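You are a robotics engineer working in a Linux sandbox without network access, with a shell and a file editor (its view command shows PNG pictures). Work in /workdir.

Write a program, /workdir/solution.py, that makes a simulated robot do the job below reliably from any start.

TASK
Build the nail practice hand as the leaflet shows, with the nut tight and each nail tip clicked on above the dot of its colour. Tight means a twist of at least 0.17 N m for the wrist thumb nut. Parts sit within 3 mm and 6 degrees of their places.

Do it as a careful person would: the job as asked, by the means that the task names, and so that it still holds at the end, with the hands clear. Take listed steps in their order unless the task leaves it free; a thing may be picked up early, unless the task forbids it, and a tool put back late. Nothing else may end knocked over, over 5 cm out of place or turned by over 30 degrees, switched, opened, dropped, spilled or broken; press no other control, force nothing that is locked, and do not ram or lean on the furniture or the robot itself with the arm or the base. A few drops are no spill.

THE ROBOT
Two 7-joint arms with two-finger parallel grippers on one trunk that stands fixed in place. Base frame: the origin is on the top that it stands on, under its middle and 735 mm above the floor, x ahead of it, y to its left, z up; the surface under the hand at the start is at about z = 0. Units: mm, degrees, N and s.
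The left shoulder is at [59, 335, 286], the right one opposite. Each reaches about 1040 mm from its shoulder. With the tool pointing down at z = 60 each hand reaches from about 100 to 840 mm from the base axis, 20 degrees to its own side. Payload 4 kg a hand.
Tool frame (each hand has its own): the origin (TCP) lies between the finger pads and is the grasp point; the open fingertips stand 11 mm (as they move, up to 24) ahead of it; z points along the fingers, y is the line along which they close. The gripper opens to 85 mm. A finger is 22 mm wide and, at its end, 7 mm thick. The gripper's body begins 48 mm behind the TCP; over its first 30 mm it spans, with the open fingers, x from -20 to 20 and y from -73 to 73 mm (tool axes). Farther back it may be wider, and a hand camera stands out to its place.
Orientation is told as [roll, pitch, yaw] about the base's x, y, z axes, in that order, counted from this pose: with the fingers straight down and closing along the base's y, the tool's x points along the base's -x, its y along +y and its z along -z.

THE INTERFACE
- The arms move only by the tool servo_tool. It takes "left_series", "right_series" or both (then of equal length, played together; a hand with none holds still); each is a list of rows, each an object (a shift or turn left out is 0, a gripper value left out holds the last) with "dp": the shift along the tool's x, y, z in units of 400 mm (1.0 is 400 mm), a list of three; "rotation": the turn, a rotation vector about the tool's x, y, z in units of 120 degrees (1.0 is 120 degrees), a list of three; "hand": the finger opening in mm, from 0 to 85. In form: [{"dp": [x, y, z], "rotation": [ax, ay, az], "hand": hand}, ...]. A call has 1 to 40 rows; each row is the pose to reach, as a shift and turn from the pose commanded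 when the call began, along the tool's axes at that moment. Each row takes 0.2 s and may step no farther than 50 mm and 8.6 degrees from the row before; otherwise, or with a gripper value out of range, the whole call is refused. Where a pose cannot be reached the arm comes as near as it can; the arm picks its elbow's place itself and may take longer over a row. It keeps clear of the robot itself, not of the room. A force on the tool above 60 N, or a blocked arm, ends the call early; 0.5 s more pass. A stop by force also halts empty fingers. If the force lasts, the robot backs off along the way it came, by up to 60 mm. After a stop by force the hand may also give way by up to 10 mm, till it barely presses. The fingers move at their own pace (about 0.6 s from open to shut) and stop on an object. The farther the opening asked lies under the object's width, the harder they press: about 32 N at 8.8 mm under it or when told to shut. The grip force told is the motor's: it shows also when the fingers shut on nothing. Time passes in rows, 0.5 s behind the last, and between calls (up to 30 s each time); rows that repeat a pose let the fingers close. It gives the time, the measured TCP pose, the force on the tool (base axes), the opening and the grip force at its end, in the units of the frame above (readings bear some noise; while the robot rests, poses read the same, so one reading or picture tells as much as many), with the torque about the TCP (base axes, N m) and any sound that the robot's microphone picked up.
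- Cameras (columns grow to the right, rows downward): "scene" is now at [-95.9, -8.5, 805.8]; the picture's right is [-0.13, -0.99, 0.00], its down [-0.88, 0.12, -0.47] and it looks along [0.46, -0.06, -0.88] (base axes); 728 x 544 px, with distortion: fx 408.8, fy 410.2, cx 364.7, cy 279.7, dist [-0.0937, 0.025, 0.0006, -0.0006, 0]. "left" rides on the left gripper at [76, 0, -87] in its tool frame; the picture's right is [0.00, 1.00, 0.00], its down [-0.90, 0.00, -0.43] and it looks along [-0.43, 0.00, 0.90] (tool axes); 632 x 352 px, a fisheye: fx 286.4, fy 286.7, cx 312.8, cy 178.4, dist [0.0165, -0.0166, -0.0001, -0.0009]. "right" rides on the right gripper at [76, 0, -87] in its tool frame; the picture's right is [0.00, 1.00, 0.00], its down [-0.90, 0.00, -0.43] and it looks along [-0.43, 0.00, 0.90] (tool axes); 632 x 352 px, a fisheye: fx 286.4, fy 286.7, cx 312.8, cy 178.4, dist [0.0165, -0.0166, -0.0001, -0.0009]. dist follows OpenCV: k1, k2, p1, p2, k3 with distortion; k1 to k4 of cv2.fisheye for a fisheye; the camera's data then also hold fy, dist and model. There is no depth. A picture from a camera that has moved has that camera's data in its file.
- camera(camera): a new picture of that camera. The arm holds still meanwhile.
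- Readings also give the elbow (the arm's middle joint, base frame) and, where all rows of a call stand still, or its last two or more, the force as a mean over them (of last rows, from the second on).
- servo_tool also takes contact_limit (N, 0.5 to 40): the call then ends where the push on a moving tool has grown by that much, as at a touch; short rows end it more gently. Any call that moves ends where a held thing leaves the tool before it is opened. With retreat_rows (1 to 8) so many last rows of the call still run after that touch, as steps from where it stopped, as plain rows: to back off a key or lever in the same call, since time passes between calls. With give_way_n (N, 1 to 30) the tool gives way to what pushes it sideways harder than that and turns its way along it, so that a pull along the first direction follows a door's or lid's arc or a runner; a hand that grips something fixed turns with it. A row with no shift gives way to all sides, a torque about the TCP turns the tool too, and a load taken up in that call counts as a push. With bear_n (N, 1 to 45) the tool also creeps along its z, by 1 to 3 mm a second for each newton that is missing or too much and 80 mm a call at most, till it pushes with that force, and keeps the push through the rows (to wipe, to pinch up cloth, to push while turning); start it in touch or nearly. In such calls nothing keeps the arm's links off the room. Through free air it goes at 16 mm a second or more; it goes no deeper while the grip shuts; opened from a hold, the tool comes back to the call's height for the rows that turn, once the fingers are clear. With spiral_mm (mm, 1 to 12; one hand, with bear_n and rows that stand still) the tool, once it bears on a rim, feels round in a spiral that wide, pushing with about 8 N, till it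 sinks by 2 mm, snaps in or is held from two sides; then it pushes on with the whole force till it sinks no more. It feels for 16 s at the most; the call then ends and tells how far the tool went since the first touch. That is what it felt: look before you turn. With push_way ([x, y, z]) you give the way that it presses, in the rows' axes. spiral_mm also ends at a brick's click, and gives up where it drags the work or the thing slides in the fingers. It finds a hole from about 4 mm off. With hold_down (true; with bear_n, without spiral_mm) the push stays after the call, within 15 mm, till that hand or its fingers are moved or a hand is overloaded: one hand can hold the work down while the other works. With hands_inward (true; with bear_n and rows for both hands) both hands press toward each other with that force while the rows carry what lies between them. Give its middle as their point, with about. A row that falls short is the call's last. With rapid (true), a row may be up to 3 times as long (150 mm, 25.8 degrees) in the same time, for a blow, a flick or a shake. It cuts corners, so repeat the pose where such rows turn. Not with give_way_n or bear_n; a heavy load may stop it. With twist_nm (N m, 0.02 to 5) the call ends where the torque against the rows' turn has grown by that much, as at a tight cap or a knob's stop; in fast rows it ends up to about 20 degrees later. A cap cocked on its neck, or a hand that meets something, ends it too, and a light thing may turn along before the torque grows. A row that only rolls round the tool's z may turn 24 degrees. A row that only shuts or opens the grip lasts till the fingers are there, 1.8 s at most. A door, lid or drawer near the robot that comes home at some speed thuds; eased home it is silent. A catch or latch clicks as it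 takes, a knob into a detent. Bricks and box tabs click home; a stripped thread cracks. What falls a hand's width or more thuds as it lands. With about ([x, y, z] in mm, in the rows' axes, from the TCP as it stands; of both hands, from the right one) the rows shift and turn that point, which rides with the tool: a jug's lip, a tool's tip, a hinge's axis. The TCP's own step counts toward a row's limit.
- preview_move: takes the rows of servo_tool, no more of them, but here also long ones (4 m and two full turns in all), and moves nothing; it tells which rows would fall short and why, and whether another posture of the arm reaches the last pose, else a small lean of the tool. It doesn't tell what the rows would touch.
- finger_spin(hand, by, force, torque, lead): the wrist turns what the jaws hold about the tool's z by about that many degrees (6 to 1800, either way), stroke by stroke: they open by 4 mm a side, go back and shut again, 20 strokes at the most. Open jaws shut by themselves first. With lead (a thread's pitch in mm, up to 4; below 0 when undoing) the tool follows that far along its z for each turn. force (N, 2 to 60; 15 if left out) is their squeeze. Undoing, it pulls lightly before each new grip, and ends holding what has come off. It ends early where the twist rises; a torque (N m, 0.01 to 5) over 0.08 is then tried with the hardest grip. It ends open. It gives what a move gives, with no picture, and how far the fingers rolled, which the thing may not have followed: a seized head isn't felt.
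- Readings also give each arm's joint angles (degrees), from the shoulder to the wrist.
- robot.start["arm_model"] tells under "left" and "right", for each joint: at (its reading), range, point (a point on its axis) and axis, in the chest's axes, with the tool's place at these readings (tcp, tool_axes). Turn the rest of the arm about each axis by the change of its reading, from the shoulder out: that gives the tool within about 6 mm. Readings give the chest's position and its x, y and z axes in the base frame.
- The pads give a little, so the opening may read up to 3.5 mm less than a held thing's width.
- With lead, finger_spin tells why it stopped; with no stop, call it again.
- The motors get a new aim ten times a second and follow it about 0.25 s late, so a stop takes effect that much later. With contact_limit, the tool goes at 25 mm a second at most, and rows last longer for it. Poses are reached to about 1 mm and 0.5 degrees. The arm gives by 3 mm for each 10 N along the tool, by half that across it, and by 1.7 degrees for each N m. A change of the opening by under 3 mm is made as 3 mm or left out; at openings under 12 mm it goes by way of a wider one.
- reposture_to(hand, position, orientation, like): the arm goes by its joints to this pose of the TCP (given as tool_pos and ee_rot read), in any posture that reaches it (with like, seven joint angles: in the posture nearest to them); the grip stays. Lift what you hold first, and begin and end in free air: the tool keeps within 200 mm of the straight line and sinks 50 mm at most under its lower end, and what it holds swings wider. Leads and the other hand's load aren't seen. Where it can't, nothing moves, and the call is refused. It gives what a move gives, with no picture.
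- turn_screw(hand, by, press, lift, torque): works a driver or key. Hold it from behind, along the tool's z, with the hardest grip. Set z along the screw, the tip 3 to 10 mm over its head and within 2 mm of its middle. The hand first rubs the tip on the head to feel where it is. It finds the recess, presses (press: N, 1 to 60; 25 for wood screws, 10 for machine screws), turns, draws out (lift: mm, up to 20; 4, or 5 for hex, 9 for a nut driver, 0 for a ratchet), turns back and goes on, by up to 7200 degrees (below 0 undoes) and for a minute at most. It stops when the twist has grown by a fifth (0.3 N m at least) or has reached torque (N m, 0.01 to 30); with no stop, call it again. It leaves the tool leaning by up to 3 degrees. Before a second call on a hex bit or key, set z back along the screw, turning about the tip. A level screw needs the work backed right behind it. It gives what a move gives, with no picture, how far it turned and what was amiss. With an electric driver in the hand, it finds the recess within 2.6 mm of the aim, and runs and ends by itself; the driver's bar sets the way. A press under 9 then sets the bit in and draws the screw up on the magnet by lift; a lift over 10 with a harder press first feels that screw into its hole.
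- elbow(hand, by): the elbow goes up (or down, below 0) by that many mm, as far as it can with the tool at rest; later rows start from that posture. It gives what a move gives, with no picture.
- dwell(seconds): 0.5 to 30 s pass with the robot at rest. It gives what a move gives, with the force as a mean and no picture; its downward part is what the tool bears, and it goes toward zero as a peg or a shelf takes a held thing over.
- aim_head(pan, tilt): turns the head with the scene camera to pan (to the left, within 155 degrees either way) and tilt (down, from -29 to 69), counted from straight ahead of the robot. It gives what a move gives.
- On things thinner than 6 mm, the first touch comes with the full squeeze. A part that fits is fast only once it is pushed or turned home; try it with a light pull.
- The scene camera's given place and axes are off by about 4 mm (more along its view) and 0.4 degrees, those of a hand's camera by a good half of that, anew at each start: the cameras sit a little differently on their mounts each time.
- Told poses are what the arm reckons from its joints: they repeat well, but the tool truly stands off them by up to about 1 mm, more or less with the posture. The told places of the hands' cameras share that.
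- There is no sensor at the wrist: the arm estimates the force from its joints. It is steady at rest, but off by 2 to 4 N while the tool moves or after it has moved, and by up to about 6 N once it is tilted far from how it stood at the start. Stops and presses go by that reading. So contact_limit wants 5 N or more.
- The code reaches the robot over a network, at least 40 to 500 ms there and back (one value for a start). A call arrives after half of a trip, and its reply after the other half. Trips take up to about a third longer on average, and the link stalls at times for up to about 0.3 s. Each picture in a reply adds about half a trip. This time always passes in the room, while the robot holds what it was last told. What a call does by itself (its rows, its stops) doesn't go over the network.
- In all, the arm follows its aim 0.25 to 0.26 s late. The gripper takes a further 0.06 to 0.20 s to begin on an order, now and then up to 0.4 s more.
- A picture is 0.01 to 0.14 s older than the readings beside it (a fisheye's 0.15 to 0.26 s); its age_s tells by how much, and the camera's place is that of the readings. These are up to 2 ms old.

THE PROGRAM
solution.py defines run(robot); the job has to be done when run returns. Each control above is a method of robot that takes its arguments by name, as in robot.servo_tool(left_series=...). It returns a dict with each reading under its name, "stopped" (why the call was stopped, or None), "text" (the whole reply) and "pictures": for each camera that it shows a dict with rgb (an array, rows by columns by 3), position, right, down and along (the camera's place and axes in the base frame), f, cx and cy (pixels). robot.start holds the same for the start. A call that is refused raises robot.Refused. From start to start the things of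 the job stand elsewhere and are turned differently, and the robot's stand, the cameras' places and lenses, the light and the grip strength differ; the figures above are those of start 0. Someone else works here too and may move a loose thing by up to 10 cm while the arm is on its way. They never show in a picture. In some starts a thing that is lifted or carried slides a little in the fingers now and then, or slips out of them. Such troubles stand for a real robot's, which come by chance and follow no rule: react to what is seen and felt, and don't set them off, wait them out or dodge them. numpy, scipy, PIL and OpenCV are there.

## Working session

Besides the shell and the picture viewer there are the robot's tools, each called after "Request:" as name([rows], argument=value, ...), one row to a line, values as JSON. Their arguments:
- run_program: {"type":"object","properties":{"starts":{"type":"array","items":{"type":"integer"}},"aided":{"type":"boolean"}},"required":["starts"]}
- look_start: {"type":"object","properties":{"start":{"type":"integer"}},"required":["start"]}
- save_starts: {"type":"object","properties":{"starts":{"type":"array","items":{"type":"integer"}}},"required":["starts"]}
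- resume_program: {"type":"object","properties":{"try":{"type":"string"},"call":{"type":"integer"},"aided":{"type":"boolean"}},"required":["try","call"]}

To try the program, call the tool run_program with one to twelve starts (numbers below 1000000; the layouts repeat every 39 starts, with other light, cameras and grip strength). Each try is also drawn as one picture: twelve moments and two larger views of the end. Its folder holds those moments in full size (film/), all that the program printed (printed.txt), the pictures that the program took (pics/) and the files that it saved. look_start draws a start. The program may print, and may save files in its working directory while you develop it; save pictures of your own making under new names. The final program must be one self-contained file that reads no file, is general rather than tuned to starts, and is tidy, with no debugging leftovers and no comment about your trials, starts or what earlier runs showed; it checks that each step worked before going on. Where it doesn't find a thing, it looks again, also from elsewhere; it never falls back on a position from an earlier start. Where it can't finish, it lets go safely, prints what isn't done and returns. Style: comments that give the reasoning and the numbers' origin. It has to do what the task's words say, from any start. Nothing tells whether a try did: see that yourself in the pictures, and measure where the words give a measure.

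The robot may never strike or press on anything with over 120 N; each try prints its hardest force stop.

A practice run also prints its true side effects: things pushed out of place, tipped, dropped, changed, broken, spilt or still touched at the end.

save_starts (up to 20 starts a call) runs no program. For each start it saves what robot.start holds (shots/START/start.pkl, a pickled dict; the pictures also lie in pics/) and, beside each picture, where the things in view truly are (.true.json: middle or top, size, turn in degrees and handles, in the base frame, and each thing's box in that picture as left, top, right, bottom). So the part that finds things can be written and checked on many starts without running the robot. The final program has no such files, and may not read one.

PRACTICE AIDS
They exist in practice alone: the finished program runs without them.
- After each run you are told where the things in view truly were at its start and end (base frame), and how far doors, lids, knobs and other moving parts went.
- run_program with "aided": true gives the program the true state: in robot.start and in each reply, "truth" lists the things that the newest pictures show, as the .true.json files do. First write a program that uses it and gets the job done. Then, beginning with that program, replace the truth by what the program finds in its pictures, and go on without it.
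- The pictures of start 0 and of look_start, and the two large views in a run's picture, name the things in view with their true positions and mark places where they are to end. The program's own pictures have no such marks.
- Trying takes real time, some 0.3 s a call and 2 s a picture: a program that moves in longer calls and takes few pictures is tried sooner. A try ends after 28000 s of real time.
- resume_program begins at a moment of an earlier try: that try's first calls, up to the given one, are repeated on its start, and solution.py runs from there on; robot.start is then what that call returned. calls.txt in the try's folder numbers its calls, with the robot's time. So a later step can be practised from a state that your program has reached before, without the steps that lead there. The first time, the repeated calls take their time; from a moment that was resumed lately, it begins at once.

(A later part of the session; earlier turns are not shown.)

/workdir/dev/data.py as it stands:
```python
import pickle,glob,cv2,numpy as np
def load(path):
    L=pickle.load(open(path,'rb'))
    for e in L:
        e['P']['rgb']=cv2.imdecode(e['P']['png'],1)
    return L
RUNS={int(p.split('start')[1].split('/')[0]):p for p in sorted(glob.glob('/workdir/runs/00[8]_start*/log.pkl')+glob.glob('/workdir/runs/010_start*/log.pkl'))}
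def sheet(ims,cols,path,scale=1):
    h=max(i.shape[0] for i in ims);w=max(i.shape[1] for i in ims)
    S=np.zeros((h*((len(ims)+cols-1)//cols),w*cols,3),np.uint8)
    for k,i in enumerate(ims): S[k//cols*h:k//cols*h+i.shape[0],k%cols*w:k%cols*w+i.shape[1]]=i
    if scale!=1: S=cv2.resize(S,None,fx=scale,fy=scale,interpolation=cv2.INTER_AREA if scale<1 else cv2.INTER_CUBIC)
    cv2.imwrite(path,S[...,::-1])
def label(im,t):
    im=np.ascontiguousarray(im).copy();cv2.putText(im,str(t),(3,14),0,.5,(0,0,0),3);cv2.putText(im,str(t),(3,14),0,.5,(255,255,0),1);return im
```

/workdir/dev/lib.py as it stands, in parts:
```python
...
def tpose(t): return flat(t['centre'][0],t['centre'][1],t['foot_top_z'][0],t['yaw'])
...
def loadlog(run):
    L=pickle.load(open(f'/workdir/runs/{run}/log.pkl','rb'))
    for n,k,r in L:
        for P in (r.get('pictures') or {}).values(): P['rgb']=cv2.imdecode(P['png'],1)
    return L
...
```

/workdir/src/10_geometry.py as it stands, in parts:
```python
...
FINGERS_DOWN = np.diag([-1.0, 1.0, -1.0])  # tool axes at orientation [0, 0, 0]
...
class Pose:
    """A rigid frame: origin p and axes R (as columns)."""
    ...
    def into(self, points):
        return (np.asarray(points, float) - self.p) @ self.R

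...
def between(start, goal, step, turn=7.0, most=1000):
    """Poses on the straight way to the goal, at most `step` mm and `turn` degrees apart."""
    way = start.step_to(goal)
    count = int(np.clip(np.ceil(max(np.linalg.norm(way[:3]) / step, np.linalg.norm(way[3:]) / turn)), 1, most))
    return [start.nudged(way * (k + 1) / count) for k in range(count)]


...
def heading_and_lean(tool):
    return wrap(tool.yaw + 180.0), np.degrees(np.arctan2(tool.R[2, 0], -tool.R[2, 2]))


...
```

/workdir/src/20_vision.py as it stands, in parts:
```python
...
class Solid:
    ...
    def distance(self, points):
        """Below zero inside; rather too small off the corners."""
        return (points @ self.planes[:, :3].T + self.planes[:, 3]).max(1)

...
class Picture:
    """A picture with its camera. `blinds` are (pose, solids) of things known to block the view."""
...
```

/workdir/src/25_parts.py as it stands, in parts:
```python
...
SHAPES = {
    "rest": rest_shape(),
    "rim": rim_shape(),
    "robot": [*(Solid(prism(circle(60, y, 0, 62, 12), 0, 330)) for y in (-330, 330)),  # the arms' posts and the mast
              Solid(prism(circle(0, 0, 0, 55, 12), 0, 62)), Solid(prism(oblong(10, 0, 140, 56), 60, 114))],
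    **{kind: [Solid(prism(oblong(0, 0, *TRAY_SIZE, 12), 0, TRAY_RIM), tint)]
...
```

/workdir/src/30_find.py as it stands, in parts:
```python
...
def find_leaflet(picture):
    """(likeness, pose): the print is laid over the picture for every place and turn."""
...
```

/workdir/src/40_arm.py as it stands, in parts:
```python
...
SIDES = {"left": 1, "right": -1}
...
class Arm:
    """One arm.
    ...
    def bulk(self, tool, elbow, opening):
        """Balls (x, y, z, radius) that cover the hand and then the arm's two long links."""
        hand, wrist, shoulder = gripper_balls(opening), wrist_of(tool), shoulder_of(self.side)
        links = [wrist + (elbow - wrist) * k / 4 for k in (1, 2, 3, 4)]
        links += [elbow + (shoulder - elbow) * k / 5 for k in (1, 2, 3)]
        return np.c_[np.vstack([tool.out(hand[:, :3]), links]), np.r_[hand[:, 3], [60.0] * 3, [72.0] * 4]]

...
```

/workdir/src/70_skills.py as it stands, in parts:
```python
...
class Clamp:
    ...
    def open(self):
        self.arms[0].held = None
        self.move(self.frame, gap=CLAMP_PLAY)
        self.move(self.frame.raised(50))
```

```bash
cd /workdir; cat src/75_mount.py src/55_look.py
```

```text
# --------------------------------------------------------------------------
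# Putting the parts on
# --------------------------------------------------------------------------
NUT_LEAD_IN = 6.5  # a nut that is only set on the stud stands this much over its seat
PINCH_PUSH, PINCH_SINK = 26.0, 2.0  # a tip clicks within 1 mm; with more it is sliding up between the pads
NUT_TWIST = 0.24  # N m: the 0.17 asked for, and room for the error of the wrist's estimate


def seats_for(tips):
    """All seats in the leaflet's order; `tips` are the kinds of tip from the thumb to the little finger."""
    holes, middle = np.c_[PIN_HOLES[::-1], (0, 0)], np.zeros((1, 3))
    palm = Seat("palm", PALM_ON_REST, None, holes, STUD_TOP - REST_TOP)
    fingers = [Seat(kind, PALM_ON_REST * flat(*peg, LEDGE, direction) * flat(*-ring_of(kind)), palm,
                    np.array([ring_of(kind), tenon_of(kind)]), PEG_TOP - LEDGE) for kind, peg, direction, _ in DIGITS]
    back = Seat("back", PALM_ON_REST.raised(BLOCK_TOP), None, holes, STUD_TOP - REST_TOP - BLOCK_TOP)
    nut = Seat("nut", back.pose * flat(*PIN_HOLES[1], BACK_TOP), back, middle, back.depth - BACK_TOP)
    nails = [Seat(tip, finger.pose * flat(0, tenon_of(finger.kind)[1] - SOCKET, NAIL_BED), finger, middle, 3.0)
             for tip, finger in zip(tips, fingers)]
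    # The jaws need room beside a finger, so those that have the least between their neighbours go first.
    return [palm, *(fingers[k] for k in (4, 1, 0, 3, 2)), back, nut, *nails]


def sight_seat(cell, arm, hover, seat):
    """(true pose of the seat, last picture). The hand ends at `hover`."""
    pictures = cell.two_views(arm, hover, (cell.rest * seat.pose).out(seat.focus))
    rest = cell.confirm_rest(pictures)
    target = rest * seat.pose
    if seat.base:  # on their pins and in their cradles the parts have about a millimetre of play
        base, anchor = rest * seat.base.pose, target.out(seat.focus[0])
        found = cell.measure(pictures, seat.base, base, level_spread(1.5, turn=2.0), reach=4)
        print("  base", seat.base.kind, base.step_to(found.pose), f"{found.match:.2f} {found.seen:.2f}", tru(seat.base.kind, base.p), show(found.pose))  # DEV
        if found.match < 0.35:
            raise Trouble(f"the {seat.base.kind} is not in its place")
        target = target.shifted(found.pose.out(base.into(anchor)) - anchor)
    if seat.kind == "nut":  # it has the least play of all
        stud = fit(pictures, SHAPES["stud"], target, level_spread(1.5, 0.05, 0.05), reach=2.5)
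        print("  stud", target.step_to(stud.pose)[:2], f"{stud.match:.2f} {stud.seen:.2f}")  # DEV
        target = stud.pose if stud.match > 0.5 else target
    return target, pictures[-1]


def aim_at(cell, arm, seat):
    """Hover over the seat, and find the tool pose that puts the held part there."""
    target = cell.rest * seat.pose
    target, picture = sight_seat(cell, arm, levelled(target, CARRY_HEIGHT) * arm.held.pose.inverse(), seat)
    if in_hand(arm, picture) < 0.3:
        raise Trouble(f"the {seat.kind} has shifted in the jaws")
    return target * arm.held.pose.inverse()


def offsets_round(radius):
    """Sideways offsets to try in turn when a part misses its peg."""
    return [np.zeros(3)] + [radius * ring * toward(angle + 45 * ring) for ring in (1, 2) for angle in (0, 180, 90, 270)]


def set_on(cell, arm, seat):
    """Lower the held part onto its pins, peg or stud, and let go."""
    proud = NUT_LEAD_IN + 1 if seat.kind == "nut" else 0.0
    for offset in [np.zeros(3)] + offsets_round(1.1):
        tool = aim_at(cell, arm, seat).shifted(offset)
        arm.line(tool.raised(seat.depth + 4), rest=1)
        free = arm.force  # DEV
        short = lower(arm, tool.raised(proud - 2.5)) - 2.5
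        print("  down", round(short, 1), tool.step_to(arm.pose), arm.force - free, arm.reading("ft_torque"))  # DEV
        if short < (1.8 if seat.kind == "nut" else 4.5):  # a part that misses its pin stays 8 mm or more too high
            let_go(arm, 7.0)
            return withdraw(arm)
        arm.line(arm.aim.raised(seat.depth + 6))
    raise Trouble(f"the {seat.kind} doesn't go on")


def set_on_back(cell, part, holds, seat):
    """Carry the back with both hands, and steer it down over the stud and the guide pin by sight."""
    clamp = Clamp(cell, part, holds)
    hover = carry_poses(part.pose, cell.rest * seat.pose)[-1] * holds[0].tool
    target = sight_seat(cell, holds[0].arm, hover, seat)[0]  # first, for the back will hide the pins
    clamp.take()
    start = clamp.frame

    def steer(height, offset):
        """Gives how much higher the back ends than it should."""
        clamp.move(levelled(target.shifted(offset), height) * clamp.sight()[0].inverse() * clamp.frame, step=3.0)
        return clamp.sight()[0].p[2] - height

    try:
        clamp.carry(target)
        cell.confirm_rest([clamp.sight()[1]])
        for offset in offsets_round(1.3)[:5]:
            steer(CARRY_HEIGHT - 4, offset)
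            # The jaws end level with the back's underside, so it drops the last 4 mm onto the palm.
            if all(steer(height, offset) < 3.5 for height in (STUD_TOP - 7, GUIDE_TOP - 5)):
                return clamp.open()
            clamp.move(clamp.frame.raised(CARRY_HEIGHT - clamp.frame.p[2]), step=6.0)
        raise Trouble("the back doesn't go onto its pins")
    except Trouble:
        clamp.put_back(start)
        raise


def find_tenon(cell, arm, tool, along):
    """Touch the finger here and there till the held tip sinks over the tenon. Gives whether it has.

    Sunk it stands about 0.5 mm over `tool`, and on the tenon's top 1.7 mm more. Differences of height are felt
    much better than heights are seen, so the first touch misses on purpose.
    """
    snaps, heights = cell.snaps, []
    for offset in [3.5 * along, *offsets_round(1.2), 3.5 * along]:
        arm.line(tool.shifted(offset).raised(6), rest=2)
        free = arm.force  # DEV
        arm.line(tool.shifted(offset).raised(min(np.median(heights) - 3.3, -1) if heights else 0), step=2.0, rest=2, pressing=True)
        touched = arm.pose
        heights.append(touched.p[2] - tool.p[2])
        print("  touch", tool.shifted(offset).step_to(arm.pose), arm.force - free, cell.snaps - snaps)  # DEV
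        if cell.snaps > snaps or (heights[:-1] and heights[-1] < np.clip(max(heights) - 1.1, 1.1, 2.2)):
            return True
        arm.line(touched.raised(6 - heights[-1]), rest=1)
        if cell.snaps > snaps:  # it clicked at the last moment, and would take the whole hand along
            arm.line(touched, rest=1, pressing=True)
            return True
    return False


def set_on_tip(cell, arm, seat):
    """Find the tenon with the tip's socket, push the tip home and let go."""
    snaps, tool = cell.snaps, aim_at(cell, arm, seat)
    unloaded = arm.force
    if not find_tenon(cell, arm, tool, (cell.rest * seat.pose).R[:, 1]):
        arm.held.pose, cell.taken_from = arm.held.pose * HALF_TURN, cell.taken_from * HALF_TURN
        arm.held.either_way = False
        raise Trouble(f"the {seat.kind} finds no tenon, and may be the wrong way round")
    if cell.snaps == snaps:
        push(cell, arm, unloaded, PINCH_PUSH, PINCH_SINK)
    let_go(arm, 7.0)
    withdraw(arm)
    seat.fast = cell.snaps > snaps


def bears_tip(picture, kind, pose):
    """A bare finger's end has much the outline of a nail tip, so the colour has to tell."""
    top = tip_colour(picture, pose)
    if kind != "white tip":
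        return colour_gaps(top)[kind] < 1.25
    skin = np.median(picture.colours(picture.pixels(pose.out(circle(0, 22, 2, 2.5, 8)))[None])[0], 0)
    top, skin = ((colour - colour.mean()) / colour.max() for colour in (top, skin))
    return np.linalg.norm(top - skin) > 0.5 * np.linalg.norm(skin)


def sits(cell, seat, pictures):
    """The part's true pose if it is seen at its seat, else None."""
    pose = cell.confirm_rest(pictures) * seat.pose
    heights = (0, NUT_LEAD_IN) if seat.kind == "nut" else (0, 5) if seat.kind == "back" else (0,)
    found = best_of(cell.measure(pictures, seat, pose.raised(height), level_spread(2, 1.5, 3), reach=3) for height in heights)
    if seat.kind in TIPS:  # till it has clicked, it can turn by some 10 degrees on its tenon
        found = cell.measure(pictures, seat, found.pose, level_spread(1.5, 1.0, 10), reach=2.5)
    print("  sits", seat.kind, pose.step_to(found.pose), f"{found.match:.2f} {found.seen:.2f}", tru(seat.kind, found.pose.p), "wanted", show(pose), seat.kind in TIPS and bears_tip(pictures[-1], seat.kind, found.pose))  # DEV
    if found.match < 0.42 or differ(found.pose, pose, *((6, 20) if seat.kind in TIPS else (3, 6))):
        return None
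    return found.pose if seat.kind not in TIPS or bears_tip(pictures[-1], seat.kind, found.pose) else None


def approach_seated(cell, seat, holds, opening):
    """Hover over a part that is on its seat, with the easiest of the holds. Gives (that hold, the part's true pose)."""
    pose = cell.rest * seat.pose
    holds = usable(cell, seat, pose, holds, margin=0.3)
    if not holds:
        raise Trouble(f"no arm gets at the {seat.kind} on the hand")
    hold = holds[0]
    pose = sits(cell, seat, cell.two_views(hold.arm, (pose * hold.tool).raised(HOVER), pose.out(seat.focus), opening))
    if pose is None:
        raise Trouble(f"the {seat.kind} is not on its seat")
    return hold, levelled(pose)


def tighten(cell, seat):
    """Spin the nut down its 6 turns of thread, 1 mm each, till the twist is reached."""
    hold, pose = approach_seated(cell, seat, [hold for hold in pinches(cell, "nut") if hold.mounts], 35.0)
    arm, tool = hold.arm, pose * hold.tool
    if lower(arm, tool) > 1.5:
        raise Trouble("the jaws don't get down beside the nut")
    for _ in range(6):
        reply = arm.command("finger_spin", by=1800, force=20, torque=NUT_TWIST, lead=1.0)
        print("  spin", arm.pose.p, arm.force, tool.p)  # DEV
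        if reply["stopped"]:
            break
    arm.set_jaws(max(arm.opening, 32))
    withdraw(arm)
    pose = sits(cell, seat, [cell.photo(arm)])
    if "torque asked for" not in (reply["stopped"] or "") or pose is None or pose.p[2] > seat.pose.p[2] + 3:
        raise Trouble(f"the nut is not tight: {reply['stopped']}")


def set_on_anew(cell, seat):
    """Take a tip off its finger again, and set it on once more."""
    hold, pose = approach_seated(cell, seat, [hold for hold in pinches(cell, seat.kind) if hold.mounts], 23.0)
    if lower(hold.arm, pose * hold.tool) > 1.5:
        raise Trouble(f"the jaws don't get down beside the {seat.kind}")
    cell.built.remove(seat)
    cell.loose.append(Part(seat.kind, pose, either_way=False))
    grasp(cell, cell.loose[-1], hold)
    set_on_tip(cell, hold.arm, seat)
    cell.built.append(seat)


def press_home(cell, seat):
    """Press a tip that has not clicked in the jaws; a push fit takes 45 N at the most."""
    for tries_left in (2, 1, 0):
        hold, pose = approach_seated(cell, seat, presses(cell, seat.kind), 0.0)
        if not (tries_left and differ(pose, cell.rest * seat.pose, 2.5, 3.5)):
            break
        set_on_anew(cell, seat)  # for it would click on as askew as it sits
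        if seat.fast:
            return
    snaps = cell.snaps
    arm, tool = hold.arm, pose * hold.tool
    lower(arm, tool.raised(4))
    push(cell, arm, arm.force, 46.0)
    arm.line(tool.raised(HOVER), step=10.0, rest=1)
    if cell.snaps == snaps:
        raise Trouble(f"the {seat.kind} doesn't click on")


# --------------------------------------------------------------------------
# Looking round: the head's camera finds the large things, the hands' cameras the parts
# --------------------------------------------------------------------------
HEAD_AIMS = [(25, 58), (-25, 58), (0, 45), (0, 66)]  # pan and tilt, where the first picture doesn't do


def scene_pictures(cell):
    yield Picture(cell.robot.camera(camera="scene")["pictures"]["scene"])
    if cell.rest is None:  # the arms hid other things when they stood at their start
        yield Picture(cell.robot.start["pictures"]["scene"])
    for pan, tilt in HEAD_AIMS:
        cell.call("aim_head", pan=pan, tilt=tilt)
        yield Picture(cell.robot.camera(camera="scene")["pictures"]["scene"])


def survey(cell):
    """Find leaflet, rest and trays, with the arms standing aside."""
    for arm in cell.arms:
        arm.park()
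    built = [Solid(seat.pose.out(solid.points), solid.tint, solid.weight)
             for seat in cell.built if seat.kind not in TIPS for solid in SHAPES[seat.kind]]
    leaflet, best = (0.0, None), {}
    for picture in scene_pictures(cell):
        leaflet = max(leaflet, find_leaflet(picture), key=lambda found: found[0])
        picture = picture.behind([(leaflet[1], SHAPES["leaflet"])] if leaflet[0] > 0.8 else [])
        rest = best_of([find_rest(picture, SHAPES["rest"] + built), *best.get("rest", [])])
        best = {kind: [best_of([found, *best.get(kind, [])])]
                for kind, found in {"rest": rest, **find_trays(picture, rest.pose)}.items()}
        print("survey", round(leaflet[0], 2), {k: (show(v[0].pose), round(v[0].match, 2)) for k, v in best.items()})  # DEV
        # Wrong finds score under 0.7 for the leaflet and about 0.5 for the others.
        if leaflet[0] > 0.8 and rest.match > 0.7 and all(found.match > 0.58 for found, in best.values()):
            break
    if leaflet[0] < 0.6 or min(found.match for found, in best.values()) < 0.45:
        raise Trouble("the leaflet, the rest or a tray is not to be seen")
    cell.leaflet, rough = leaflet[1], {kind: levelled(found.pose, 0) for kind, (found,) in best.items()}
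    rest = rough.pop("rest")
    # This camera is good to 20 mm only, so what the hands' cameras have measured stands unless it has moved.
    if cell.rest is None or differ(cell.rest, rest, 22, 5):
        cell.rest = rest
    known = {tray.kind: tray for tray in cell.trays if not differ(tray.pose, rough[tray.kind], 30, 180)}
    cell.trays = [known.get(kind, Part(kind, pose, score=0.0)) for kind, pose in rough.items()]
    cell.mark_bounds()


def calibrate(cell, arm):
    """Find how a hand camera sits: the rest has to come out at one place from all round. Gives the pictures."""
    outward, views = bearing(cell.rest.p - shoulder_of(arm.side)), []
    for turn in (-110, -40, 40, 110):
        headings = outward + turn + np.array([0, -15, 15])
        tool = cell.viewpoint(arm, cell.rest.out((0, -25, REST_TOP)), 215, headings)[1]
        if tool and cell.reach(arm, tool, WIDE_OPEN):
            views.append(cell.check_rest([cell.photo(arm)]))
    sets = [found.edges[0] for found in views if not differ(found.pose, cell.rest, 12, 2)]
    if len(views) < 2:  # out of this arm's reach, which then has little use for its camera
        return []
    if len(sets) < 2:
        raise Trouble("the rest has been moved")
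    # The plate's edge is blurred by its shadow, so the dots count more.
    weights = np.concatenate([edges.weights * np.where(edges.pieces == 0, 0.3, 1) for edges in sets])

    def rest_at(x):
        return cell.rest.nudged(np.r_[x[6:8], 0, 0, 0, x[8]])

    def misses(x):  # the mounts are off by about 2 mm and 0.2 degrees, and each posture by 0.4 mm
        found = []
        for edges, shift in zip(sets, x[9:].reshape(-1, 3)):
            edges.picture.remount(x[:6])
            found.append(edges.misses(rest_at(x).shifted(shift)))
        return np.r_[np.concatenate(found) * np.sqrt(weights) / 0.5, x[:3] / 2, x[3:6] / 0.2, x[9:] / 0.4]

    x = least_squares(misses, np.zeros(9 + 3 * len(sets)), loss="soft_l1", x_scale=0.1).x
    arm.mount, cell.rest = x[:6], rest_at(x)
    print("mount", arm.side, len(sets), x[:9].round(2))  # DEV
    return [edges.picture for edges in sets]


def read_dots(cell, pictures):
    """The kind of tip for each digit. Each colour is there once, which settles red against pink."""
    gaps = []
    for *_, dot in DIGITS:
        points = cell.rest.out(circle(*dot, REST_TOP, 1.8, 8))
        colours = [picture.colours(picture.pixels(points)[None])[0] for picture in pictures
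                   if picture.behind([(cell.rest, SHAPES["rest"])]).shows(points, margin=0.5).all()]
        if not colours:
            raise Trouble("a dot on the rest is not to be seen")
        gaps.append(colour_gaps(np.median(np.vstack(colours), 0)))
    print("dots", [{k: round(float(v), 1) for k, v in g.items() if v < 2} for g in gaps])  # DEV
    return min(itertools.permutations(TIPS), key=lambda kinds: sum(gap[kind] ** 2 for gap, kind in zip(gaps, kinds)))


def take_stock(cell, picture, but=None):
    """Bring the trays and the list of loose parts up to date with a hand camera's picture."""
    for tray in cell.trays:  # its score is how much of its outline the best view so far has matched
        if in_good_view(picture, tray.pose.out(footprint(tray.kind))).mean() > max(tray.score, 0.3):
            found = fit_near([picture], SHAPES[tray.kind], tray.pose)
            print("  tray", tray.kind, show(found.pose), f"{found.match:.2f} {found.seen:.2f}", tru("palm parts tray" if tray.kind[:4] == "gree" else "finger parts tray", tray.pose.p))  # DEV
            if found.match > 0.55 and found.match * found.seen > tray.score:
                tray.pose, tray.score = levelled(found.pose, 0), found.match * found.seen
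    picture = picture.behind([(cell.rest, SHAPES["rest"][1:])]
                             + [(cell.rest * seat.pose, SHAPES[seat.kind]) for seat in cell.built])
    seen = [part for part in find_parts(picture, cell.ground, cell.wanted())
            if cell.beyond_bounds(part.pose.p) < 0 and not cell.is_mirage(part)]
    others = [part for part in cell.loose if part is not but]
    # A part is gone where the picture would surely show it; where it is seen anew, the new sighting counts.
    unseen = [part for part in others
              if part.askew or not in_good_view(picture, part.pose.out(footprint(part.kind)), 300).all()
              or fit([picture], SHAPES[part.kind], part.pose, level_spread(2, 1, 3)).match > least_match(part.kind, 0) - 0.1]
    cell.last_seen.update({part.kind: part.pose.p for part in others})
    cell.loose = apart([but] * (but is not None) + sorted(seen + unseen, key=lambda part: -part.score - 0.1 * (part in seen)))
    cell.mark_bounds()
    print("  stock", [(part.kind, part.pose.p[:2].round().tolist(), round(float(part.score), 2)) for part in seen], "dropped", [part.kind for part in others if not any(q.kind == part.kind for q in cell.loose)])  # DEV


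def glance(cell, point, distance):
    """Take stock round a point. Gives the picture, or None if no arm gets a view."""
    picture = cell.look_at(point, distance)
    if picture:
        take_stock(cell, picture)
    return picture


def how_it_lies(pictures, part, kinds):
    """(kind, fit) of a part that may have fallen. A finger may lie on any side, and be another of these kinds."""
    def best(guesses):
        fits = [(kind, fit_askew(pictures, kind, guess, range(-27, 28, 9))) for kind, guess in guesses]
        return max(fits, key=lambda pair: merit(pair[1]) - (pair[1].seen < 0.7))

    if part.kind not in FINGER_SIZES:
        return best([(part.kind, part.pose)])
    pose = best((part.kind, rolled(pose, roll)) for pose in (part.pose, part.pose * HALF_TURN)
                for roll in (0, 90, 180, 270))[1].pose
    return best((kind, pose * flat(*end * (ring_of(part.kind) - ring_of(kind))))
                for kind in FINGER_SIZES if kind in kinds for end in (1, -1)[:1 + (kind != part.kind)])


def examine(cell, part, pictures=()):
    """Find out from two sides how a part lies that may have fallen. Gives whether it is what it was taken for."""
    places = [part.pose.p + side * 35 * toward(part.pose.yaw) for side in (1, -1)]
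    pictures = [*pictures, *filter(None, (cell.look_at(place, 190) for place in places))]
    if not pictures:
        return True
    kind, found = how_it_lies(pictures, part, cell.wanted())
    ground = cell.ground(found.pose.p)
    level = fit_lying(pictures, kind, levelled(found.pose, ground))
    print("  examined", kind, show(found.pose), f"{found.match:.2f} {found.seen:.2f} {merit(found):.2f} level {level.match:.2f} {merit(level):.2f}", tru(kind, found.pose.p))  # DEV
    if found.match < LEAST_ASKEW or found.seen < 0.7:
        cell.forget(part, mirage=True)
        return False
    expected, part.kind, part.score = part.kind, kind, found.match
    # Two views tell a tilt to 2 degrees and a height to 2 mm; a tip on its dome looks 4 mm higher than it lies.
    off_ground = found.pose.tilt > 3.5 or found.pose.p[2] - ground > (7 if kind in TIPS else 3)
    if off_ground and merit(found) > merit(level) + 0.03:
        part.lie_askew(found.pose)
    else:
        part.pose, part.askew, part.roll = levelled(level.pose, ground), False, part.roll * (kind in TIPS)
    return kind == expected


def look_for_fallen(cell, picture, kind):
    for part in find_fallen(picture, kind, cell.things())[:2]:
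        print("  fallen?", kind, show(part.pose), f"{part.score:.2f}")  # DEV
        if cell.is_open(part.pose.p[None], 30)[0] and not cell.is_mirage(part):  # the leaflet's foot is a pale bar, too
            part.lie_askew(part.pose)
            cell.loose.append(part)
            found = examine(cell, part, [picture])
            cell.loose = apart(cell.loose)  # from close by it may have turned out to be a known one
            if found:
                return


def search(cell, kinds, distances):
    """Look over the table until parts of all these kinds are known, from each distance in turn.

    It begins round where a part was seen last, or else round the tray that it belongs in.
    """
    def missing():
        return next(iter(Counter(kinds) - Counter(part.kind for part in cell.loose)), None)

    grid = np.array([(x, y, 0.0) for x in range(0, 1100, 30) for y in range(-600, 800, 30)])
    unseen = dict.fromkeys(distances, grid[cell.is_open(grid, 10)])
    for within, distance in itertools.product((150, np.inf), distances):
        while kind := missing():
            points = unseen[distance]
            away = np.linalg.norm(points - cell.last_seen.get(kind, cell.trays[kind not in (*LARGE, "nut")].pose.p) * (1, 1, 0), axis=1)
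            if not (away < within).any():
                break
            odds, spans = (away < within) / (1 + (away / 120) ** 4), cdist(points, points)
            best = np.argmax(np.maximum(1 - spans / (0.5 * distance), 0) @ odds)
            print("search", kind, distance, points[best], len(points))  # DEV
            picture = glance(cell, points[best] + cell.ground(points[best]) * UP, distance)
            done = spans[best] < 0.2 * distance  # this much has had the best view that there is
            if picture:  # farther out a point counts as seen with room for a part round it
                room = circle(0, 0, 0, 15 + np.ptp(points_of(kind)[:, 1]) / 4, 4)
                done |= np.all([in_good_view(picture, points + shift, 1.35 * distance) for shift in room], 0)
                if kind in cell.astray and missing() == kind:
                    look_for_fallen(cell, picture, kind)
            unseen[distance] = points[~done]
```

```bash
cd /workdir; cat src/25_parts.py; cat dev/lib.py dev/wrap.py dev/resume.py dev/drops.py
```

```text
# --------------------------------------------------------------------------
# The kit, as measured in calibrated pictures. Each frame has its origin under the part's middle;
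# fingers and nail tips point along -y.
# --------------------------------------------------------------------------
SKIN, HOLE, WHITE = (1.07, -0.43, -0.43), (-0.3, -0.1, 0.0), (-0.4, 0.0, 0.7)
DARK, GREEN = (-0.1, -0.3, -0.1), (-0.6, 1.0, -0.4)

HAND_OUTLINE = np.array([
    (21.8, 52.9), (9.8, 59.0), (-14.1, 59.1), (-21.9, 57.3), (-29.8, 50.5), (-34.0, 41.8), (-38.6, 28.6),
    (-46.0, 0.1), (-48.4, -24.8), (-48.3, -40.7), (-44.7, -46.5), (-40.0, -49.8), (-20.1, -55.8), (6.9, -59.2),
    (29.9, -54.5), (36.1, -48.3), (43.3, -28.3), (49.8, -2.0), (47.9, 9.0), (39.2, 26.6), (29.4, 42.5)])
BLOCK_OUTLINE = np.vstack([HAND_OUTLINE[:8], [(-48.6, -25.8), (26.9, -25.8), (26.9, 46.6)]])
PIN_HOLES = np.array([(-8.2, -6.8), (-4.2, 33.1)])  # in palm and back alike; the second takes the stud
LEDGE, BLOCK_TOP, BACK_TOP = 12.0, 24.0, 12.0  # the fingers lie on the palm's ledge, the back on its block
PEG_TOP, RING_TOP, NAIL_BED, TENON_TOP, FINGER_AXIS = 23.5, 10.0, 10.5, 12.0, 8.0
RING_FROM_END, TENON_FROM_END, SOCKET = 8.2, 12.6, 4.0  # the socket lies off the tip's middle, to its blunt end

FINGER_SIZES = {"thumb": (71.0, 21.7), "finger": (89.1, 17.6), "long finger": (103.1, 17.8),
                "little finger": (75.0, 15.4)}
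# From the thumb to the little finger: kind, peg on the palm, direction, dot on the rest.
DIGITS = [("thumb", (38.7, 0.1), 55.9, (85.7, 6.8)), ("finger", (26.7, -44.9), 20.9, (46.7, -81.4)),
          ("long finger", (5.7, -48.9), 5.9, (4.6, -104.7)), ("finger", (-16.3, -45.9), -9.1, (-42.1, -87.1)),
          ("little finger", (-38.3, -38.8), -26.1, (-83.0, -59.6))]
# Middle and spread of each colour's hue under all sorts of light; white has none.
HUES = {"red": (1.5, 7.5), "pink": (329.0, 25.0), "purple": (279.0, 25.0), "teal": (176.0, 20.0)}
TIPS = [f"{colour} tip" for colour in (*HUES, "white")]
LARGE = ["palm", "back"]
KIT = ["palm", *(kind for kind, *_ in DIGITS), "back", "nut", *TIPS]

REST_SIZE, REST_TOP, GUIDE_TOP, STUD_TOP = (196.0, 232.0), 14.0, 47.0, 62.0
PALM_ON_REST = flat(-11.7, 46.5, REST_TOP)
TRAY_SIZE, TRAY_FLOOR, TRAY_RIM = (280.0, 240.0), 4.0, 9.0

# The leaflet stands like an easel. Its print, in brightness 0 to 9, in squares of 20 mm from the top down:
LEAFLET_PRINT = """777777777777777999998 899757998778998799987 998999999999999999897 832369766897677986787
                   511268555785557866667 643487656887669866688 899978888999999988888 899757999999999856558
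                   999999888996555525328 985799676673324635328 777887555875438622217 877778887999999622337"""
LEAFLET_FOOT, LEAFLET_SLOPE, LEAFLET_TOP = -96.0, 0.64, 265.0


def ring_of(kind):
    return np.array([0.0, FINGER_SIZES[kind][0] / 2 - RING_FROM_END, 0.0])


def tenon_of(kind):
    return np.array([0.0, TENON_FROM_END - FINGER_SIZES[kind][0] / 2, 0.0])


def rolled(pose, angle):
    """A finger's pose after rolling about its long axis."""
    return pose * Pose(FINGER_AXIS * UP, turn_y(angle)) * flat(0, 0, -FINGER_AXIS)


def finger_shape(kind):
    length, width = FINGER_SIZES[kind]
    ring, tenon, end = ring_of(kind)[1], tenon_of(kind)[1], -length / 2

    def section(y, breadth, height):
        return [(side * across * breadth / 2, y, up * height) for side in (1, -1)
                for across, up in ((0.87, 0.0), (1.0, 0.57), (0.68, 0.85), (0.25, 1.0))]

    knuckles = ring - 12.5 - 0.15 * length, ring + 14.2 - 0.56 * length
    return [Solid(prism(circle(0, ring, 0, 9.2), 0, RING_TOP), SKIN),
            Solid(section(ring - 6, 12.3 + 0.16 * width, 10.3) + section(knuckles[0], width, 16.3)
                  + section(knuckles[1], 0.98 * width, 16.5) + section(end + 18, 0.91 * width, 11.3), SKIN),
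            Solid(section(end + 18, 0.91 * width, 11.0) + section(end + 7, 0.86 * width, NAIL_BED)
                  + section(end + 2, 0.7 * width, 9.0) + section(end, 0.43 * width, 6.5), SKIN),
            *(Solid(circle(0, ring, z, 3.3), HOLE, 2.0) for z in (0, RING_TOP)),
            Solid(prism(oblong(0, tenon, 5.1, 8.1), TENON_TOP - 0.5, TENON_TOP), WHITE, 2.0)]


def tip_shape(tint):
    """An egg, blunt toward the knuckle, with upright sides under a dome."""
    half = [(1.3, 12.2), (3.4, 11.5), (5.2, 9.65), (6.6, 6.1), (7.1, 1.0), (6.55, -4.05), (5.3, -8.1),
            (3.85, -10.65), (1.65, -12.2)]
    return [Solid([(side * x * across, y * along, z) for x, y in half for side in (1, -1) for across, along, z in
                   ((0.98, 0.98, 0.0), (1.0, 1.0, 4.8), (0.8, 0.88, 6.6), (0.3, 0.5, 8.0))], tint)]


def rest_shape():
    solids = [Solid(prism(oblong(0, 0, *REST_SIZE, 16), 0, REST_TOP), DARK, 0.5)]
    solids += [Solid(circle(*dot, REST_TOP, 5.0), OWN, 2.0) for *_, dot in DIGITS]
    for kind, _, direction, dot in DIGITS:  # a cradle with two cheeks lies 21 mm short of each dot
        cradle = prism(oblong(0, 21, FINGER_SIZES[kind][1] + 7, 14), REST_TOP, REST_TOP + LEDGE + 6)
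        solids.append(Solid(flat(*dot, 0, direction).out(cradle)))
    return solids + [Solid(PALM_ON_REST.out(prism(circle(*hole, 0, 3.0, 8), 0, top - REST_TOP)))
                     for hole, top in zip(PIN_HOLES, (GUIDE_TOP, STUD_TOP))]


def rim_shape():
    width, length = TRAY_SIZE
    bars = [oblong(side * (width / 2 - 2.5), 0, 5, length - 12) for side in (1, -1)]
    bars += [oblong(0, side * (length / 2 - 2.5), width - 12, 5) for side in (1, -1)]
    bars += [circle(a * (width / 2 - 8), b * (length / 2 - 8), 0, 6, 8) for a in (1, -1) for b in (1, -1)]
    return [Solid(prism(bar, 0, TRAY_RIM)) for bar in bars]


SHAPES = {
    "rest": rest_shape(),
    "rim": rim_shape(),
    "robot": [*(Solid(prism(circle(60, y, 0, 62, 12), 0, 330)) for y in (-330, 330)),  # the arms' posts and the mast
              Solid(prism(circle(0, 0, 0, 55, 12), 0, 62)), Solid(prism(oblong(10, 0, 140, 56), 60, 114))],
    **{kind: [Solid(prism(oblong(0, 0, *TRAY_SIZE, 12), 0, TRAY_RIM), tint)]
       for kind, tint in (("green tray", GREEN), ("grey tray", DARK))},
    "leaflet": [Solid([(x, y, z) for x in (-210, 210) for y, z in (
        (LEAFLET_FOOT, 0), (LEAFLET_FOOT + LEAFLET_SLOPE * LEAFLET_TOP, LEAFLET_TOP), (100, LEAFLET_TOP), (100, 0))])],
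    "palm": [Solid(prism(HAND_OUTLINE, 0, LEDGE), SKIN), Solid(prism(BLOCK_OUTLINE, 0, BLOCK_TOP), SKIN),
             *(Solid(circle(*hole, BLOCK_TOP, 3.3), HOLE, 2.0) for hole in PIN_HOLES),
             *(Solid(np.vstack([prism(circle(*peg, 0, 2.85, 12), LEDGE, PEG_TOP - 1.5),
                                circle(*peg, PEG_TOP, 1.9, 12)]), WHITE) for _, peg, *_ in DIGITS)],
    "back": [Solid(prism(HAND_OUTLINE, 0, BACK_TOP), SKIN),
             *(Solid(circle(*hole, BACK_TOP, 3.3), HOLE, 2.0) for hole in PIN_HOLES)],
    "stud": [Solid(np.vstack([circle(0, 0, 0, 3.5), circle(0, 0, 12.0, 2.6)]), HOLE)],  # where it stands out of the back
    "nut": [Solid(prism(circle(0, 0, 0, 12.2), 0, 14.0), DARK), Solid(circle(0, 0, 14.0, 3.15), HOLE, 2.0)],
    **{kind: finger_shape(kind) for kind in FINGER_SIZES},
    **{kind: tip_shape(ANY if kind == "white tip" else OWN) for kind in TIPS},
}


@dataclass(eq=False)
class Part:
    kind: str
    pose: Pose  # in the base frame; of a held part in the tool's
    score: float = 1.0  # how well it matched when it was last seen
    either_way: bool = True  # a nail tip's ends are nearly alike, so a closer look may turn it round
    askew: bool = False  # it has fallen, and doesn't lie flat on the ground as the kit's parts do
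    roll: float = 0.0  # of a fallen finger or tip about its long axis; the pose leaves this out

    @property
    def overturned(self):
        return abs(self.roll) > 45

    def lie_askew(self, pose):
        self.askew = True
        self.roll = np.degrees(np.arctan2(-pose.R[2, 0], pose.R[2, 2])) if self.kind in FINGER_SIZES else self.roll
        self.pose = rolled(pose, -self.roll) if self.kind in FINGER_SIZES else pose


@dataclass(eq=False)
class Seat:
    """A part's place on the hand."""
    kind: str
    pose: Pose  # in the rest's frame
    base: "Seat"  # the part that carries it; None for the rest's own pins
    focus: np.ndarray  # the points that have to be in sight for fitting it, in the part's frame
    depth: float  # how far pin or peg enter it
    fast: bool = False  # the part is on, and tight or clicked if it has to be


@functools.cache
def points_of(kind):
    return np.vstack([solid.points for solid in SHAPES[kind]])


@functools.cache
def footprint(kind):
    """Points round a part's outline, at a height that meets the rims and all other parts."""
    corners = points_of(kind)[:, :2]
    corners = corners[ConvexHull(corners).vertices]
    rim = np.vstack([np.linspace(a, b, int(np.linalg.norm(b - a) / 7) + 1, endpoint=False)
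                     for a, b in zip(corners, np.roll(corners, -1, 0))])
    return np.c_[rim, np.full(len(rim), 4.5)]
import sys,glob;sys.path.insert(0,'/workdir/dev')
for _f in sorted(glob.glob('/workdir/src/[0-8]*.py')): exec(compile(open(_f).read(),_f,'exec'))
from data import *
import pickle,os
def tpose(t): return flat(t['centre'][0],t['centre'][1],t['foot_top_z'][0],t['yaw'])
def toolpose(e):
    s=e['cam'];r=e['read'];return Pose(r[s+'_tool_pos'],Rotation.from_euler('xyz',r[s+'_ee_rot'],degrees=True).as_matrix()@FINGERS_DOWN)
MOUNT=pickle.load(open('/workdir/tmp/mount.pkl','rb')) if os.path.exists('/workdir/tmp/mount.pkl') else {}
def pic(e,s=None):
    b=[] if e['cam']=='scene' else [(toolpose(e),jaw_solids(e['read'][e['cam']+'_opening']))]
    return Picture(e['P'],MOUNT.get((s,e['cam']),np.zeros(6)),b)
def crop(p,centre,half,zoom,edges=(),pose=None,pts=()):
    c=p.pixels(np.asarray(centre,float));h=half/p.scale_at(np.asarray(centre,float));z=zoom/(2*h)
    M=np.array([[z,0,zoom/2-z*c[0]],[0,z,zoom/2-z*c[1]]]);im=cv2.warpAffine(p.rgb,M,(zoom,zoom),flags=cv2.INTER_CUBIC).clip(0,255).astype(np.uint8)
    def dot(uv,col):
        for q in (uv*z+M[:,2]).reshape(-1,2): cv2.circle(im,tuple(int(v) for v in q*16),16,col,-1,cv2.LINE_AA,4)
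    for e in edges:
        if e.picture is p:
            dot(p.pixels(pose.out(e.points)),(0,0,255));dot(e.found[e.weights>.3],(0,200,0))
    for q in pts: dot(p.pixels(q),(255,0,255))
    return im
def loadlog(run):
    L=pickle.load(open(f'/workdir/runs/{run}/log.pkl','rb'))
    for n,k,r in L:
        for P in (r.get('pictures') or {}).values(): P['rgb']=cv2.imdecode(P['png'],1)
    return L
def logpics(L,mounts=None):
    out=[];read=L[0][2]
    for i,(n,k,r) in enumerate(L):
        if 'left_tool_pos' in r: read=r
        if n=='camera' and 'pictures' in r:
            cam=k['camera'];e={'cam':cam,'read':read,'P':r['pictures'][cam]}
            b=[] if cam=='scene' else [(toolpose(e),jaw_solids(read[cam+'_opening']))]
            out.append((i,cam,Picture(e['P'],(mounts or {}).get(cam,np.zeros(6)),b),r.get('truth'),read))
    return out


# ---- dev wrapper: records every call ----
import pickle as _pk, time as _tm, traceback as _tb
KIND={'palm piece':'palm','hand back piece':'back','wrist thumb nut':'nut','practice thumb':'thumb','practice finger':'finger','practice long finger':'long finger','practice little finger':'little finger',**{c+' nail tip':c+' tip' for c in('red','pink','purple','teal','white')}}
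def tpose(t): return flat(t['centre'][0],t['centre'][1],t['foot_top_z'][0],t['yaw'])
class _Rec:
    def __init__(s,robot):
        s.r=robot;s.start=robot.start;s.Refused=robot.Refused;s.log=[];s.truth=robot.start.get('truth');s.keep('start',{},robot.start)
    def keep(s,name,kw,r):
        r=dict(r)
        if r.get('pictures'): r['pictures']={c:{**{k:v for k,v in P.items() if k!='rgb'},'png':cv2.imencode('.jpg',P['rgb'],[cv2.IMWRITE_JPEG_QUALITY,98,cv2.IMWRITE_JPEG_SAMPLING_FACTOR,cv2.IMWRITE_JPEG_SAMPLING_FACTOR_444])[1]} for c,P in r['pictures'].items()}
        if r.get('truth'): s.truth=r['truth']
        s.log.append((name,kw,r))
    def __getattr__(s,name):
        def f(**kw):
            if len(s.log)>1150: raise SystemError("dev cap")
            try: r=getattr(s.r,name)(**kw)
            except s.Refused as e:
                s.log.append((name,kw,{'refused':str(e)}));print('REFUSED',name,e);raise
            s.keep(name,kw,r)
            extra=[l for l in r['text'].split('\n') if not l.startswith(('t:','left_','right_','chest','head pan','truth','left joints allow','right joints allow')) and 'stops so far' not in l and 'hardest press' not in l]
            if extra and name!='camera': print(f'  [{len(s.log)-1}]',name,' / '.join(extra)[:400])
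            return r
        return f
_run=run
def run(robot):
    global REC
    REC=rec=_Rec(robot);t0=_tm.time();np.set_printoptions(precision=1,suppress=True,linewidth=160)
    try: _run(rec)
    except Exception: print(_tb.format_exc())
    finally:
        print('calls',len(rec.log),'real',round(_tm.time()-t0),'cpu',round(_tm.process_time()),'t',[r['t'] for _,_,r in rec.log if 't' in r][-1]);_pk.dump(rec.log,open('log.pkl','wb'))


def prepare(cell):
    for arm in cell.arms:
        arm.line(arm.pose.raised(max(PARK_HEIGHT - arm.pose.p[2], 0))) if arm.pose.p[2] > 200 else arm.line(arm.pose.raised(100))
    cell.seats = seats_for(["red tip", "white tip", "pink tip", "purple tip", "teal tip"])
    cell.built = [s for s in cell.seats if s.kind not in TODO and s.kind not in SKIP]
    for s in cell.built: s.fast = s.kind not in UNFAST
    cell.stock_taken = True
    survey(cell)
    for arm, m in zip(cell.arms, MOUNTS): arm.mount = np.array(m, float)
    cell.check_rest([cell.look_at(cell.rest.p + REST_TOP * UP, 230)])
    cell.seats = [s for s in cell.seats if s.kind not in SKIP]
    cell.astray = set(globals().get('ASTRAY', []))
    cell.last_seen = {k: np.array(v, float) for k, v in globals().get('LAST', {}).items()}
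    cell.stock_taken = globals().get('STOCK', True)


# ---- dev experiment: drop fingers on the way, and record how they land ----
def _truth_of(kind, near):
    c=[t for t in REC.truth or [] if KIND.get(t['name'])==kind]
    return min(c,key=lambda t:np.linalg.norm(np.array(t['centre'])[:2]-near[:2])) if c else None
def _turn(cell, arm):
    def cost_of(tool):
        landing = circle(*tool.p[:2], TRAY_FLOOR + 4, 45)
        if cell.gap(landing) < 1.5: return np.inf
        return arm.discomfort(tool, 35.0) + np.linalg.norm(tool.p - arm.pose.p) / 30
    tools = [tool_pose(tray.pose.out((x, y, 0)), heading, -55) for tray in cell.trays[:1]
             for x in (-60, 0, 60) for y in (-50, 0, 50) for heading in range(0, 360, 30)]
    tool = min((tool.raised(TRAY_FLOOR + 2 - arm.lowest(tool, arm.grip)) for tool in tools), key=cost_of)
    cell.go(arm, tool.raised(HOVER)); lower(arm, tool); let_go(arm, 14.0); withdraw(arm); return tool.p
def run(robot):
    cell = Cell(robot); prepare(cell); install(cell, cell.seats[0])
    rng=np.random.default_rng(int(abs(robot.start['left_tool_pos'][0])*10))
    for n,seat in enumerate(cell.seats[1:6]):
        for attempt in range(5):
            try:
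                move=next_move(cell,seat)
                if move.how!='mount': carry_out(cell,move,seat);continue
                hold=move.holds[0];arm=hold.arm;mode='slip'
                if n==0 and attempt==0:
                    H=usable(cell,move.part,move.part.pose,[Hold(a,PINCHES[seat.kind][0].tool(h,65),PINCHES[seat.kind][0].width,0.0) for h in (90,-90) for a in cell.arms])
                    if H: hold=H[0];arm=hold.arm;mode='turn'
                pick(cell,move.part,hold)
                if mode=='turn': place=_turn(cell,arm)
                else:
                    cell.other_than(arm).park()
                    hover=levelled(cell.rest*seat.pose,CARRY_HEIGHT)*arm.held.pose.inverse()
                    above=hover.shifted((hover.p-hover.out(CAMERA_ON_TOOL))*(1,1,0)*rng.uniform(0,1))
                    rows=arm.route(above,arm.opening);rows=rows+[rows[-1]]*3
                    k=int(rng.uniform(0.35,1)*(len(rows)-3));print('rows',len(rows),k)
                    while k>14: arm.follow(rows[:12]);rows=rows[12:];k-=12
                    rows=rows[:k+5];R=arm.rows(rows)
                    for r in R[k:]: r['hand']=45.0
                    arm.held=None;cell.call('servo_tool',**{arm.side+'_series':R});arm.aim=arm.pose;place=rows[min(k+1,len(rows)-1)].p
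                place=place*(1,1,0)
                withdraw(arm,60);cell.look_at(place,260);t=_truth_of(seat.kind,place)
                print('DROP',mode,seat.kind,len(REC.log),place.round(),t and (t['centre'],t['yaw'],t['tilt'],t['foot_top_z']),'rest',cell.rest.into(t['centre']).round() if t else None)
                if t is None: break
                if t['tilt']>2 or t['foot_top_z'][0]>16:
                    c=np.array(t['centre'],float)
                    for s in ((35,0,0),(-35,0,0),(0,40,0)): cell.look_at(c+s,190)
                    break
                cell.loose.append(Part(seat.kind,tpose(t)))
            except Trouble as e:
                print('TROUBLE',e)
                try: free_hands(cell)
                except Trouble: pass
        else:
            try: install(cell,seat)
            except Trouble as e: print('TROUBLE',e)
```

```bash
cd /workdir; export OMP_NUM_THREADS=1 OPENBLAS_NUM_THREADS=1; cat > dev/_a.py <<'E'
from lib import *
np.set_printoptions(precision=1,suppress=True,linewidth=160)
L=pickle.load(open('/workdir/runs/030_start7/log.pkl','rb'))
last=None
for i,(n,k,r) in enumerate(L):
    for t in r.get('truth') or []:
        if 'leaflet' in t['name']:
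            s=(tuple(t['centre']),t['yaw'])
            if s!=last: print(i,t);last=s
            li=i
            if i<345: print(i,end=' ')
E
cd dev; python3 _a.py | cut -c1-600; grep -n "survey" ../runs/030_start7/printed.txt | cut -c1-300 | head; sed -n '/def find_leaflet/,/^def /p' ../src/30_find.py
```

```text
0 {'name': 'practice hand leaflet', 'centre': [645.0, 123.0, 133.0], 'size': [420.0, 193.0, 265.0], 'yaw': -91.0, 'tilt': 0, 'foot_top_z': [0.0, 265.0]}
0 1 2 10 11 12 23 28 35 36 37 38 39 40 41 42 43 44 51 52 53 54 55 59 60 61 62 63 64 65 66 67 68 69 70 71 72 73 74 75 76 77 78 79 80 81 82 83 84 85 86 87 88 89 90 91 92 93 94 95 96 97 98 99 100 101 102 103 104 105 106 107 108 109 110 111 112 113 114 115 116 117 118 119 120 121 122 123 124 125 126 127 128 129 130 131 132 133 134 135 136 137 138 139 140 141 142 143 144 145 146 147 148 149 150 151 152 157 158 159 160 161 162 163 164 165 166 167 168 172 173 174 175 176 177 178 179 180 181 182 183 184 185 186 187 188 189 190 191 195 196 197 198 199 200 201 202 203 204 205 206 210 211 212 213 214 215
341 342 343 344 
1:survey 0.93 {'rest': ('[301.9 217.5   0. ] yaw -90.9 tilt 0.0', np.float64(0.99)), 'green tray': ('[344.4 512.5  -0. ] yaw 80.2 tilt 0.0', np.float64(0.94)), 'grey tray': ('[382.6 -81.   -0. ] yaw 90.1 tilt 0.0', np.float64(0.97))}
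def find_leaflet(picture):
    """(likeness, pose): the print is laid over the picture for every place and turn."""
    shades = np.array([[int(digit) for digit in row] for row in LEAFLET_PRINT.split()], float)
    shades = (shades - shades.mean()) / shades.std()
    heights = 240.0 - 20.0 * np.arange(len(shades))
    views = [TopView(picture, WORK_AREA[0] + z * UP, WORK_AREA[1] + 400, 5.0) for z in heights]
    layers = [view.blurred(view.rgb.mean(2), 7.0) for view in views]
    best = (0.0, None)
    margin, count = 56, len(layers[0])  # the print reaches 280 mm from its middle at the most
    for yaw in range(0, 360, 4):
        product = total = squares = 0.0
        for row, layer, z in zip(shades, layers, heights):
            for shade, x in zip(row, range(-200, 201, 20)):
                a, b, _ = np.round(turn_z(yaw) @ (x, LEAFLET_FOOT + LEAFLET_SLOPE * z, 0) / 5.0).astype(int) + margin
                patch = layer[b:b + count - 2 * margin:2, a:a + count - 2 * margin:2]
                product, total, squares = product + shade * patch, total + patch, squares + patch ** 2
        likeness = product / shades.size / np.sqrt(squares / shades.size - (total / shades.size) ** 2 + 50)
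        row, column = np.unravel_index(likeness.argmax(), likeness.shape)
        if likeness[row, column] > best[0]:
            best = likeness[row, column], flat(*views[0].place(2 * np.array([column, row]) + margin)[:2], 0, yaw)
    return best


def is_skin(rgb):
```

```bash
cd /workdir; export OMP_NUM_THREADS=1 OPENBLAS_NUM_THREADS=1; cat > dev/_a.py <<'E'
from lib import *
np.set_printoptions(precision=1,suppress=True,linewidth=160)
L=loadlog('030_start7')
T=[t for t in L[0][2]['truth'] if 'leaflet' in t['name']][0];lf=tpose(T)
for n,k,r in L[:20]:
    if n=='camera' and k['camera']=='scene':
        s,p=find_leaflet(Picture(r['pictures']['scene']));print(s,p.p,p.yaw,'true',lf.p,lf.yaw);break
for t in L[341][2]['truth']:
    if 'leaflet' in t['name']: print(t)
def pose_of(r,s): return Pose(r[s+'_tool_pos'],Rotation.from_euler('xyz',r[s+'_ee_rot'],degrees=True).as_matrix()@FINGERS_DOWN)
prev=None
for i,(n,k,r) in enumerate(L[:345]):
    if 'left_tool_pos' not in r: continue
    if prev is not None and i>200:
      for s in SIDES:
        a,b=pose_of(prev,s),pose_of(r,s)
        if n=='servo_tool' and k.get(s+'_series'):
            P=[a*Pose(np.array(row['dp'])*400,Rotation.from_rotvec(np.array(row['rotation'])*120,degrees=True).as_matrix()) for row in k[s+'_series']]
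        elif np.linalg.norm(a.p-b.p)>3 or n=='elbow': P=between(a,b,20)
        else: continue
        best=(1e9,)
        for j,q in enumerate(P):
            e=np.array(prev[s+'_elbow'])+(np.array(r[s+'_elbow'])-prev[s+'_elbow'])*(j+1)/len(P)
            class A: side=s
            B=Arm.bulk(A,q,e,r[s+'_opening'])
            d=SHAPES['leaflet'][0].distance(lf.into(B[:,:3]))-B[:,3]
            best=min(best,(d.min(),int(d.argmin()),j,len(P)))
        if best[0]<35 or n=='reposture_to': print(i,n,s,np.round(best,0),b.p,np.round(heading_and_lean(b)),r[s+'_elbow'],r['stopped'])
    prev=r
E
cd dev; python3 _a.py | cut -c1-250
```

```text
0.9329971801888122 [640. 120.   0.] -91.99999999999999 true [645. 123.   0.] -91.0
{'name': 'practice hand leaflet', 'centre': [647.0, 122.0, 133.0], 'size': [420.0, 193.0, 265.0], 'yaw': -90.0, 'tilt': 0, 'foot_top_z': [0.0, 265.0]}
341 servo_tool left [32.  0.  3. 16.] [491.9 -64.9 162.2] [40. 49.] [84.0, -36.9, 490.1] None
```

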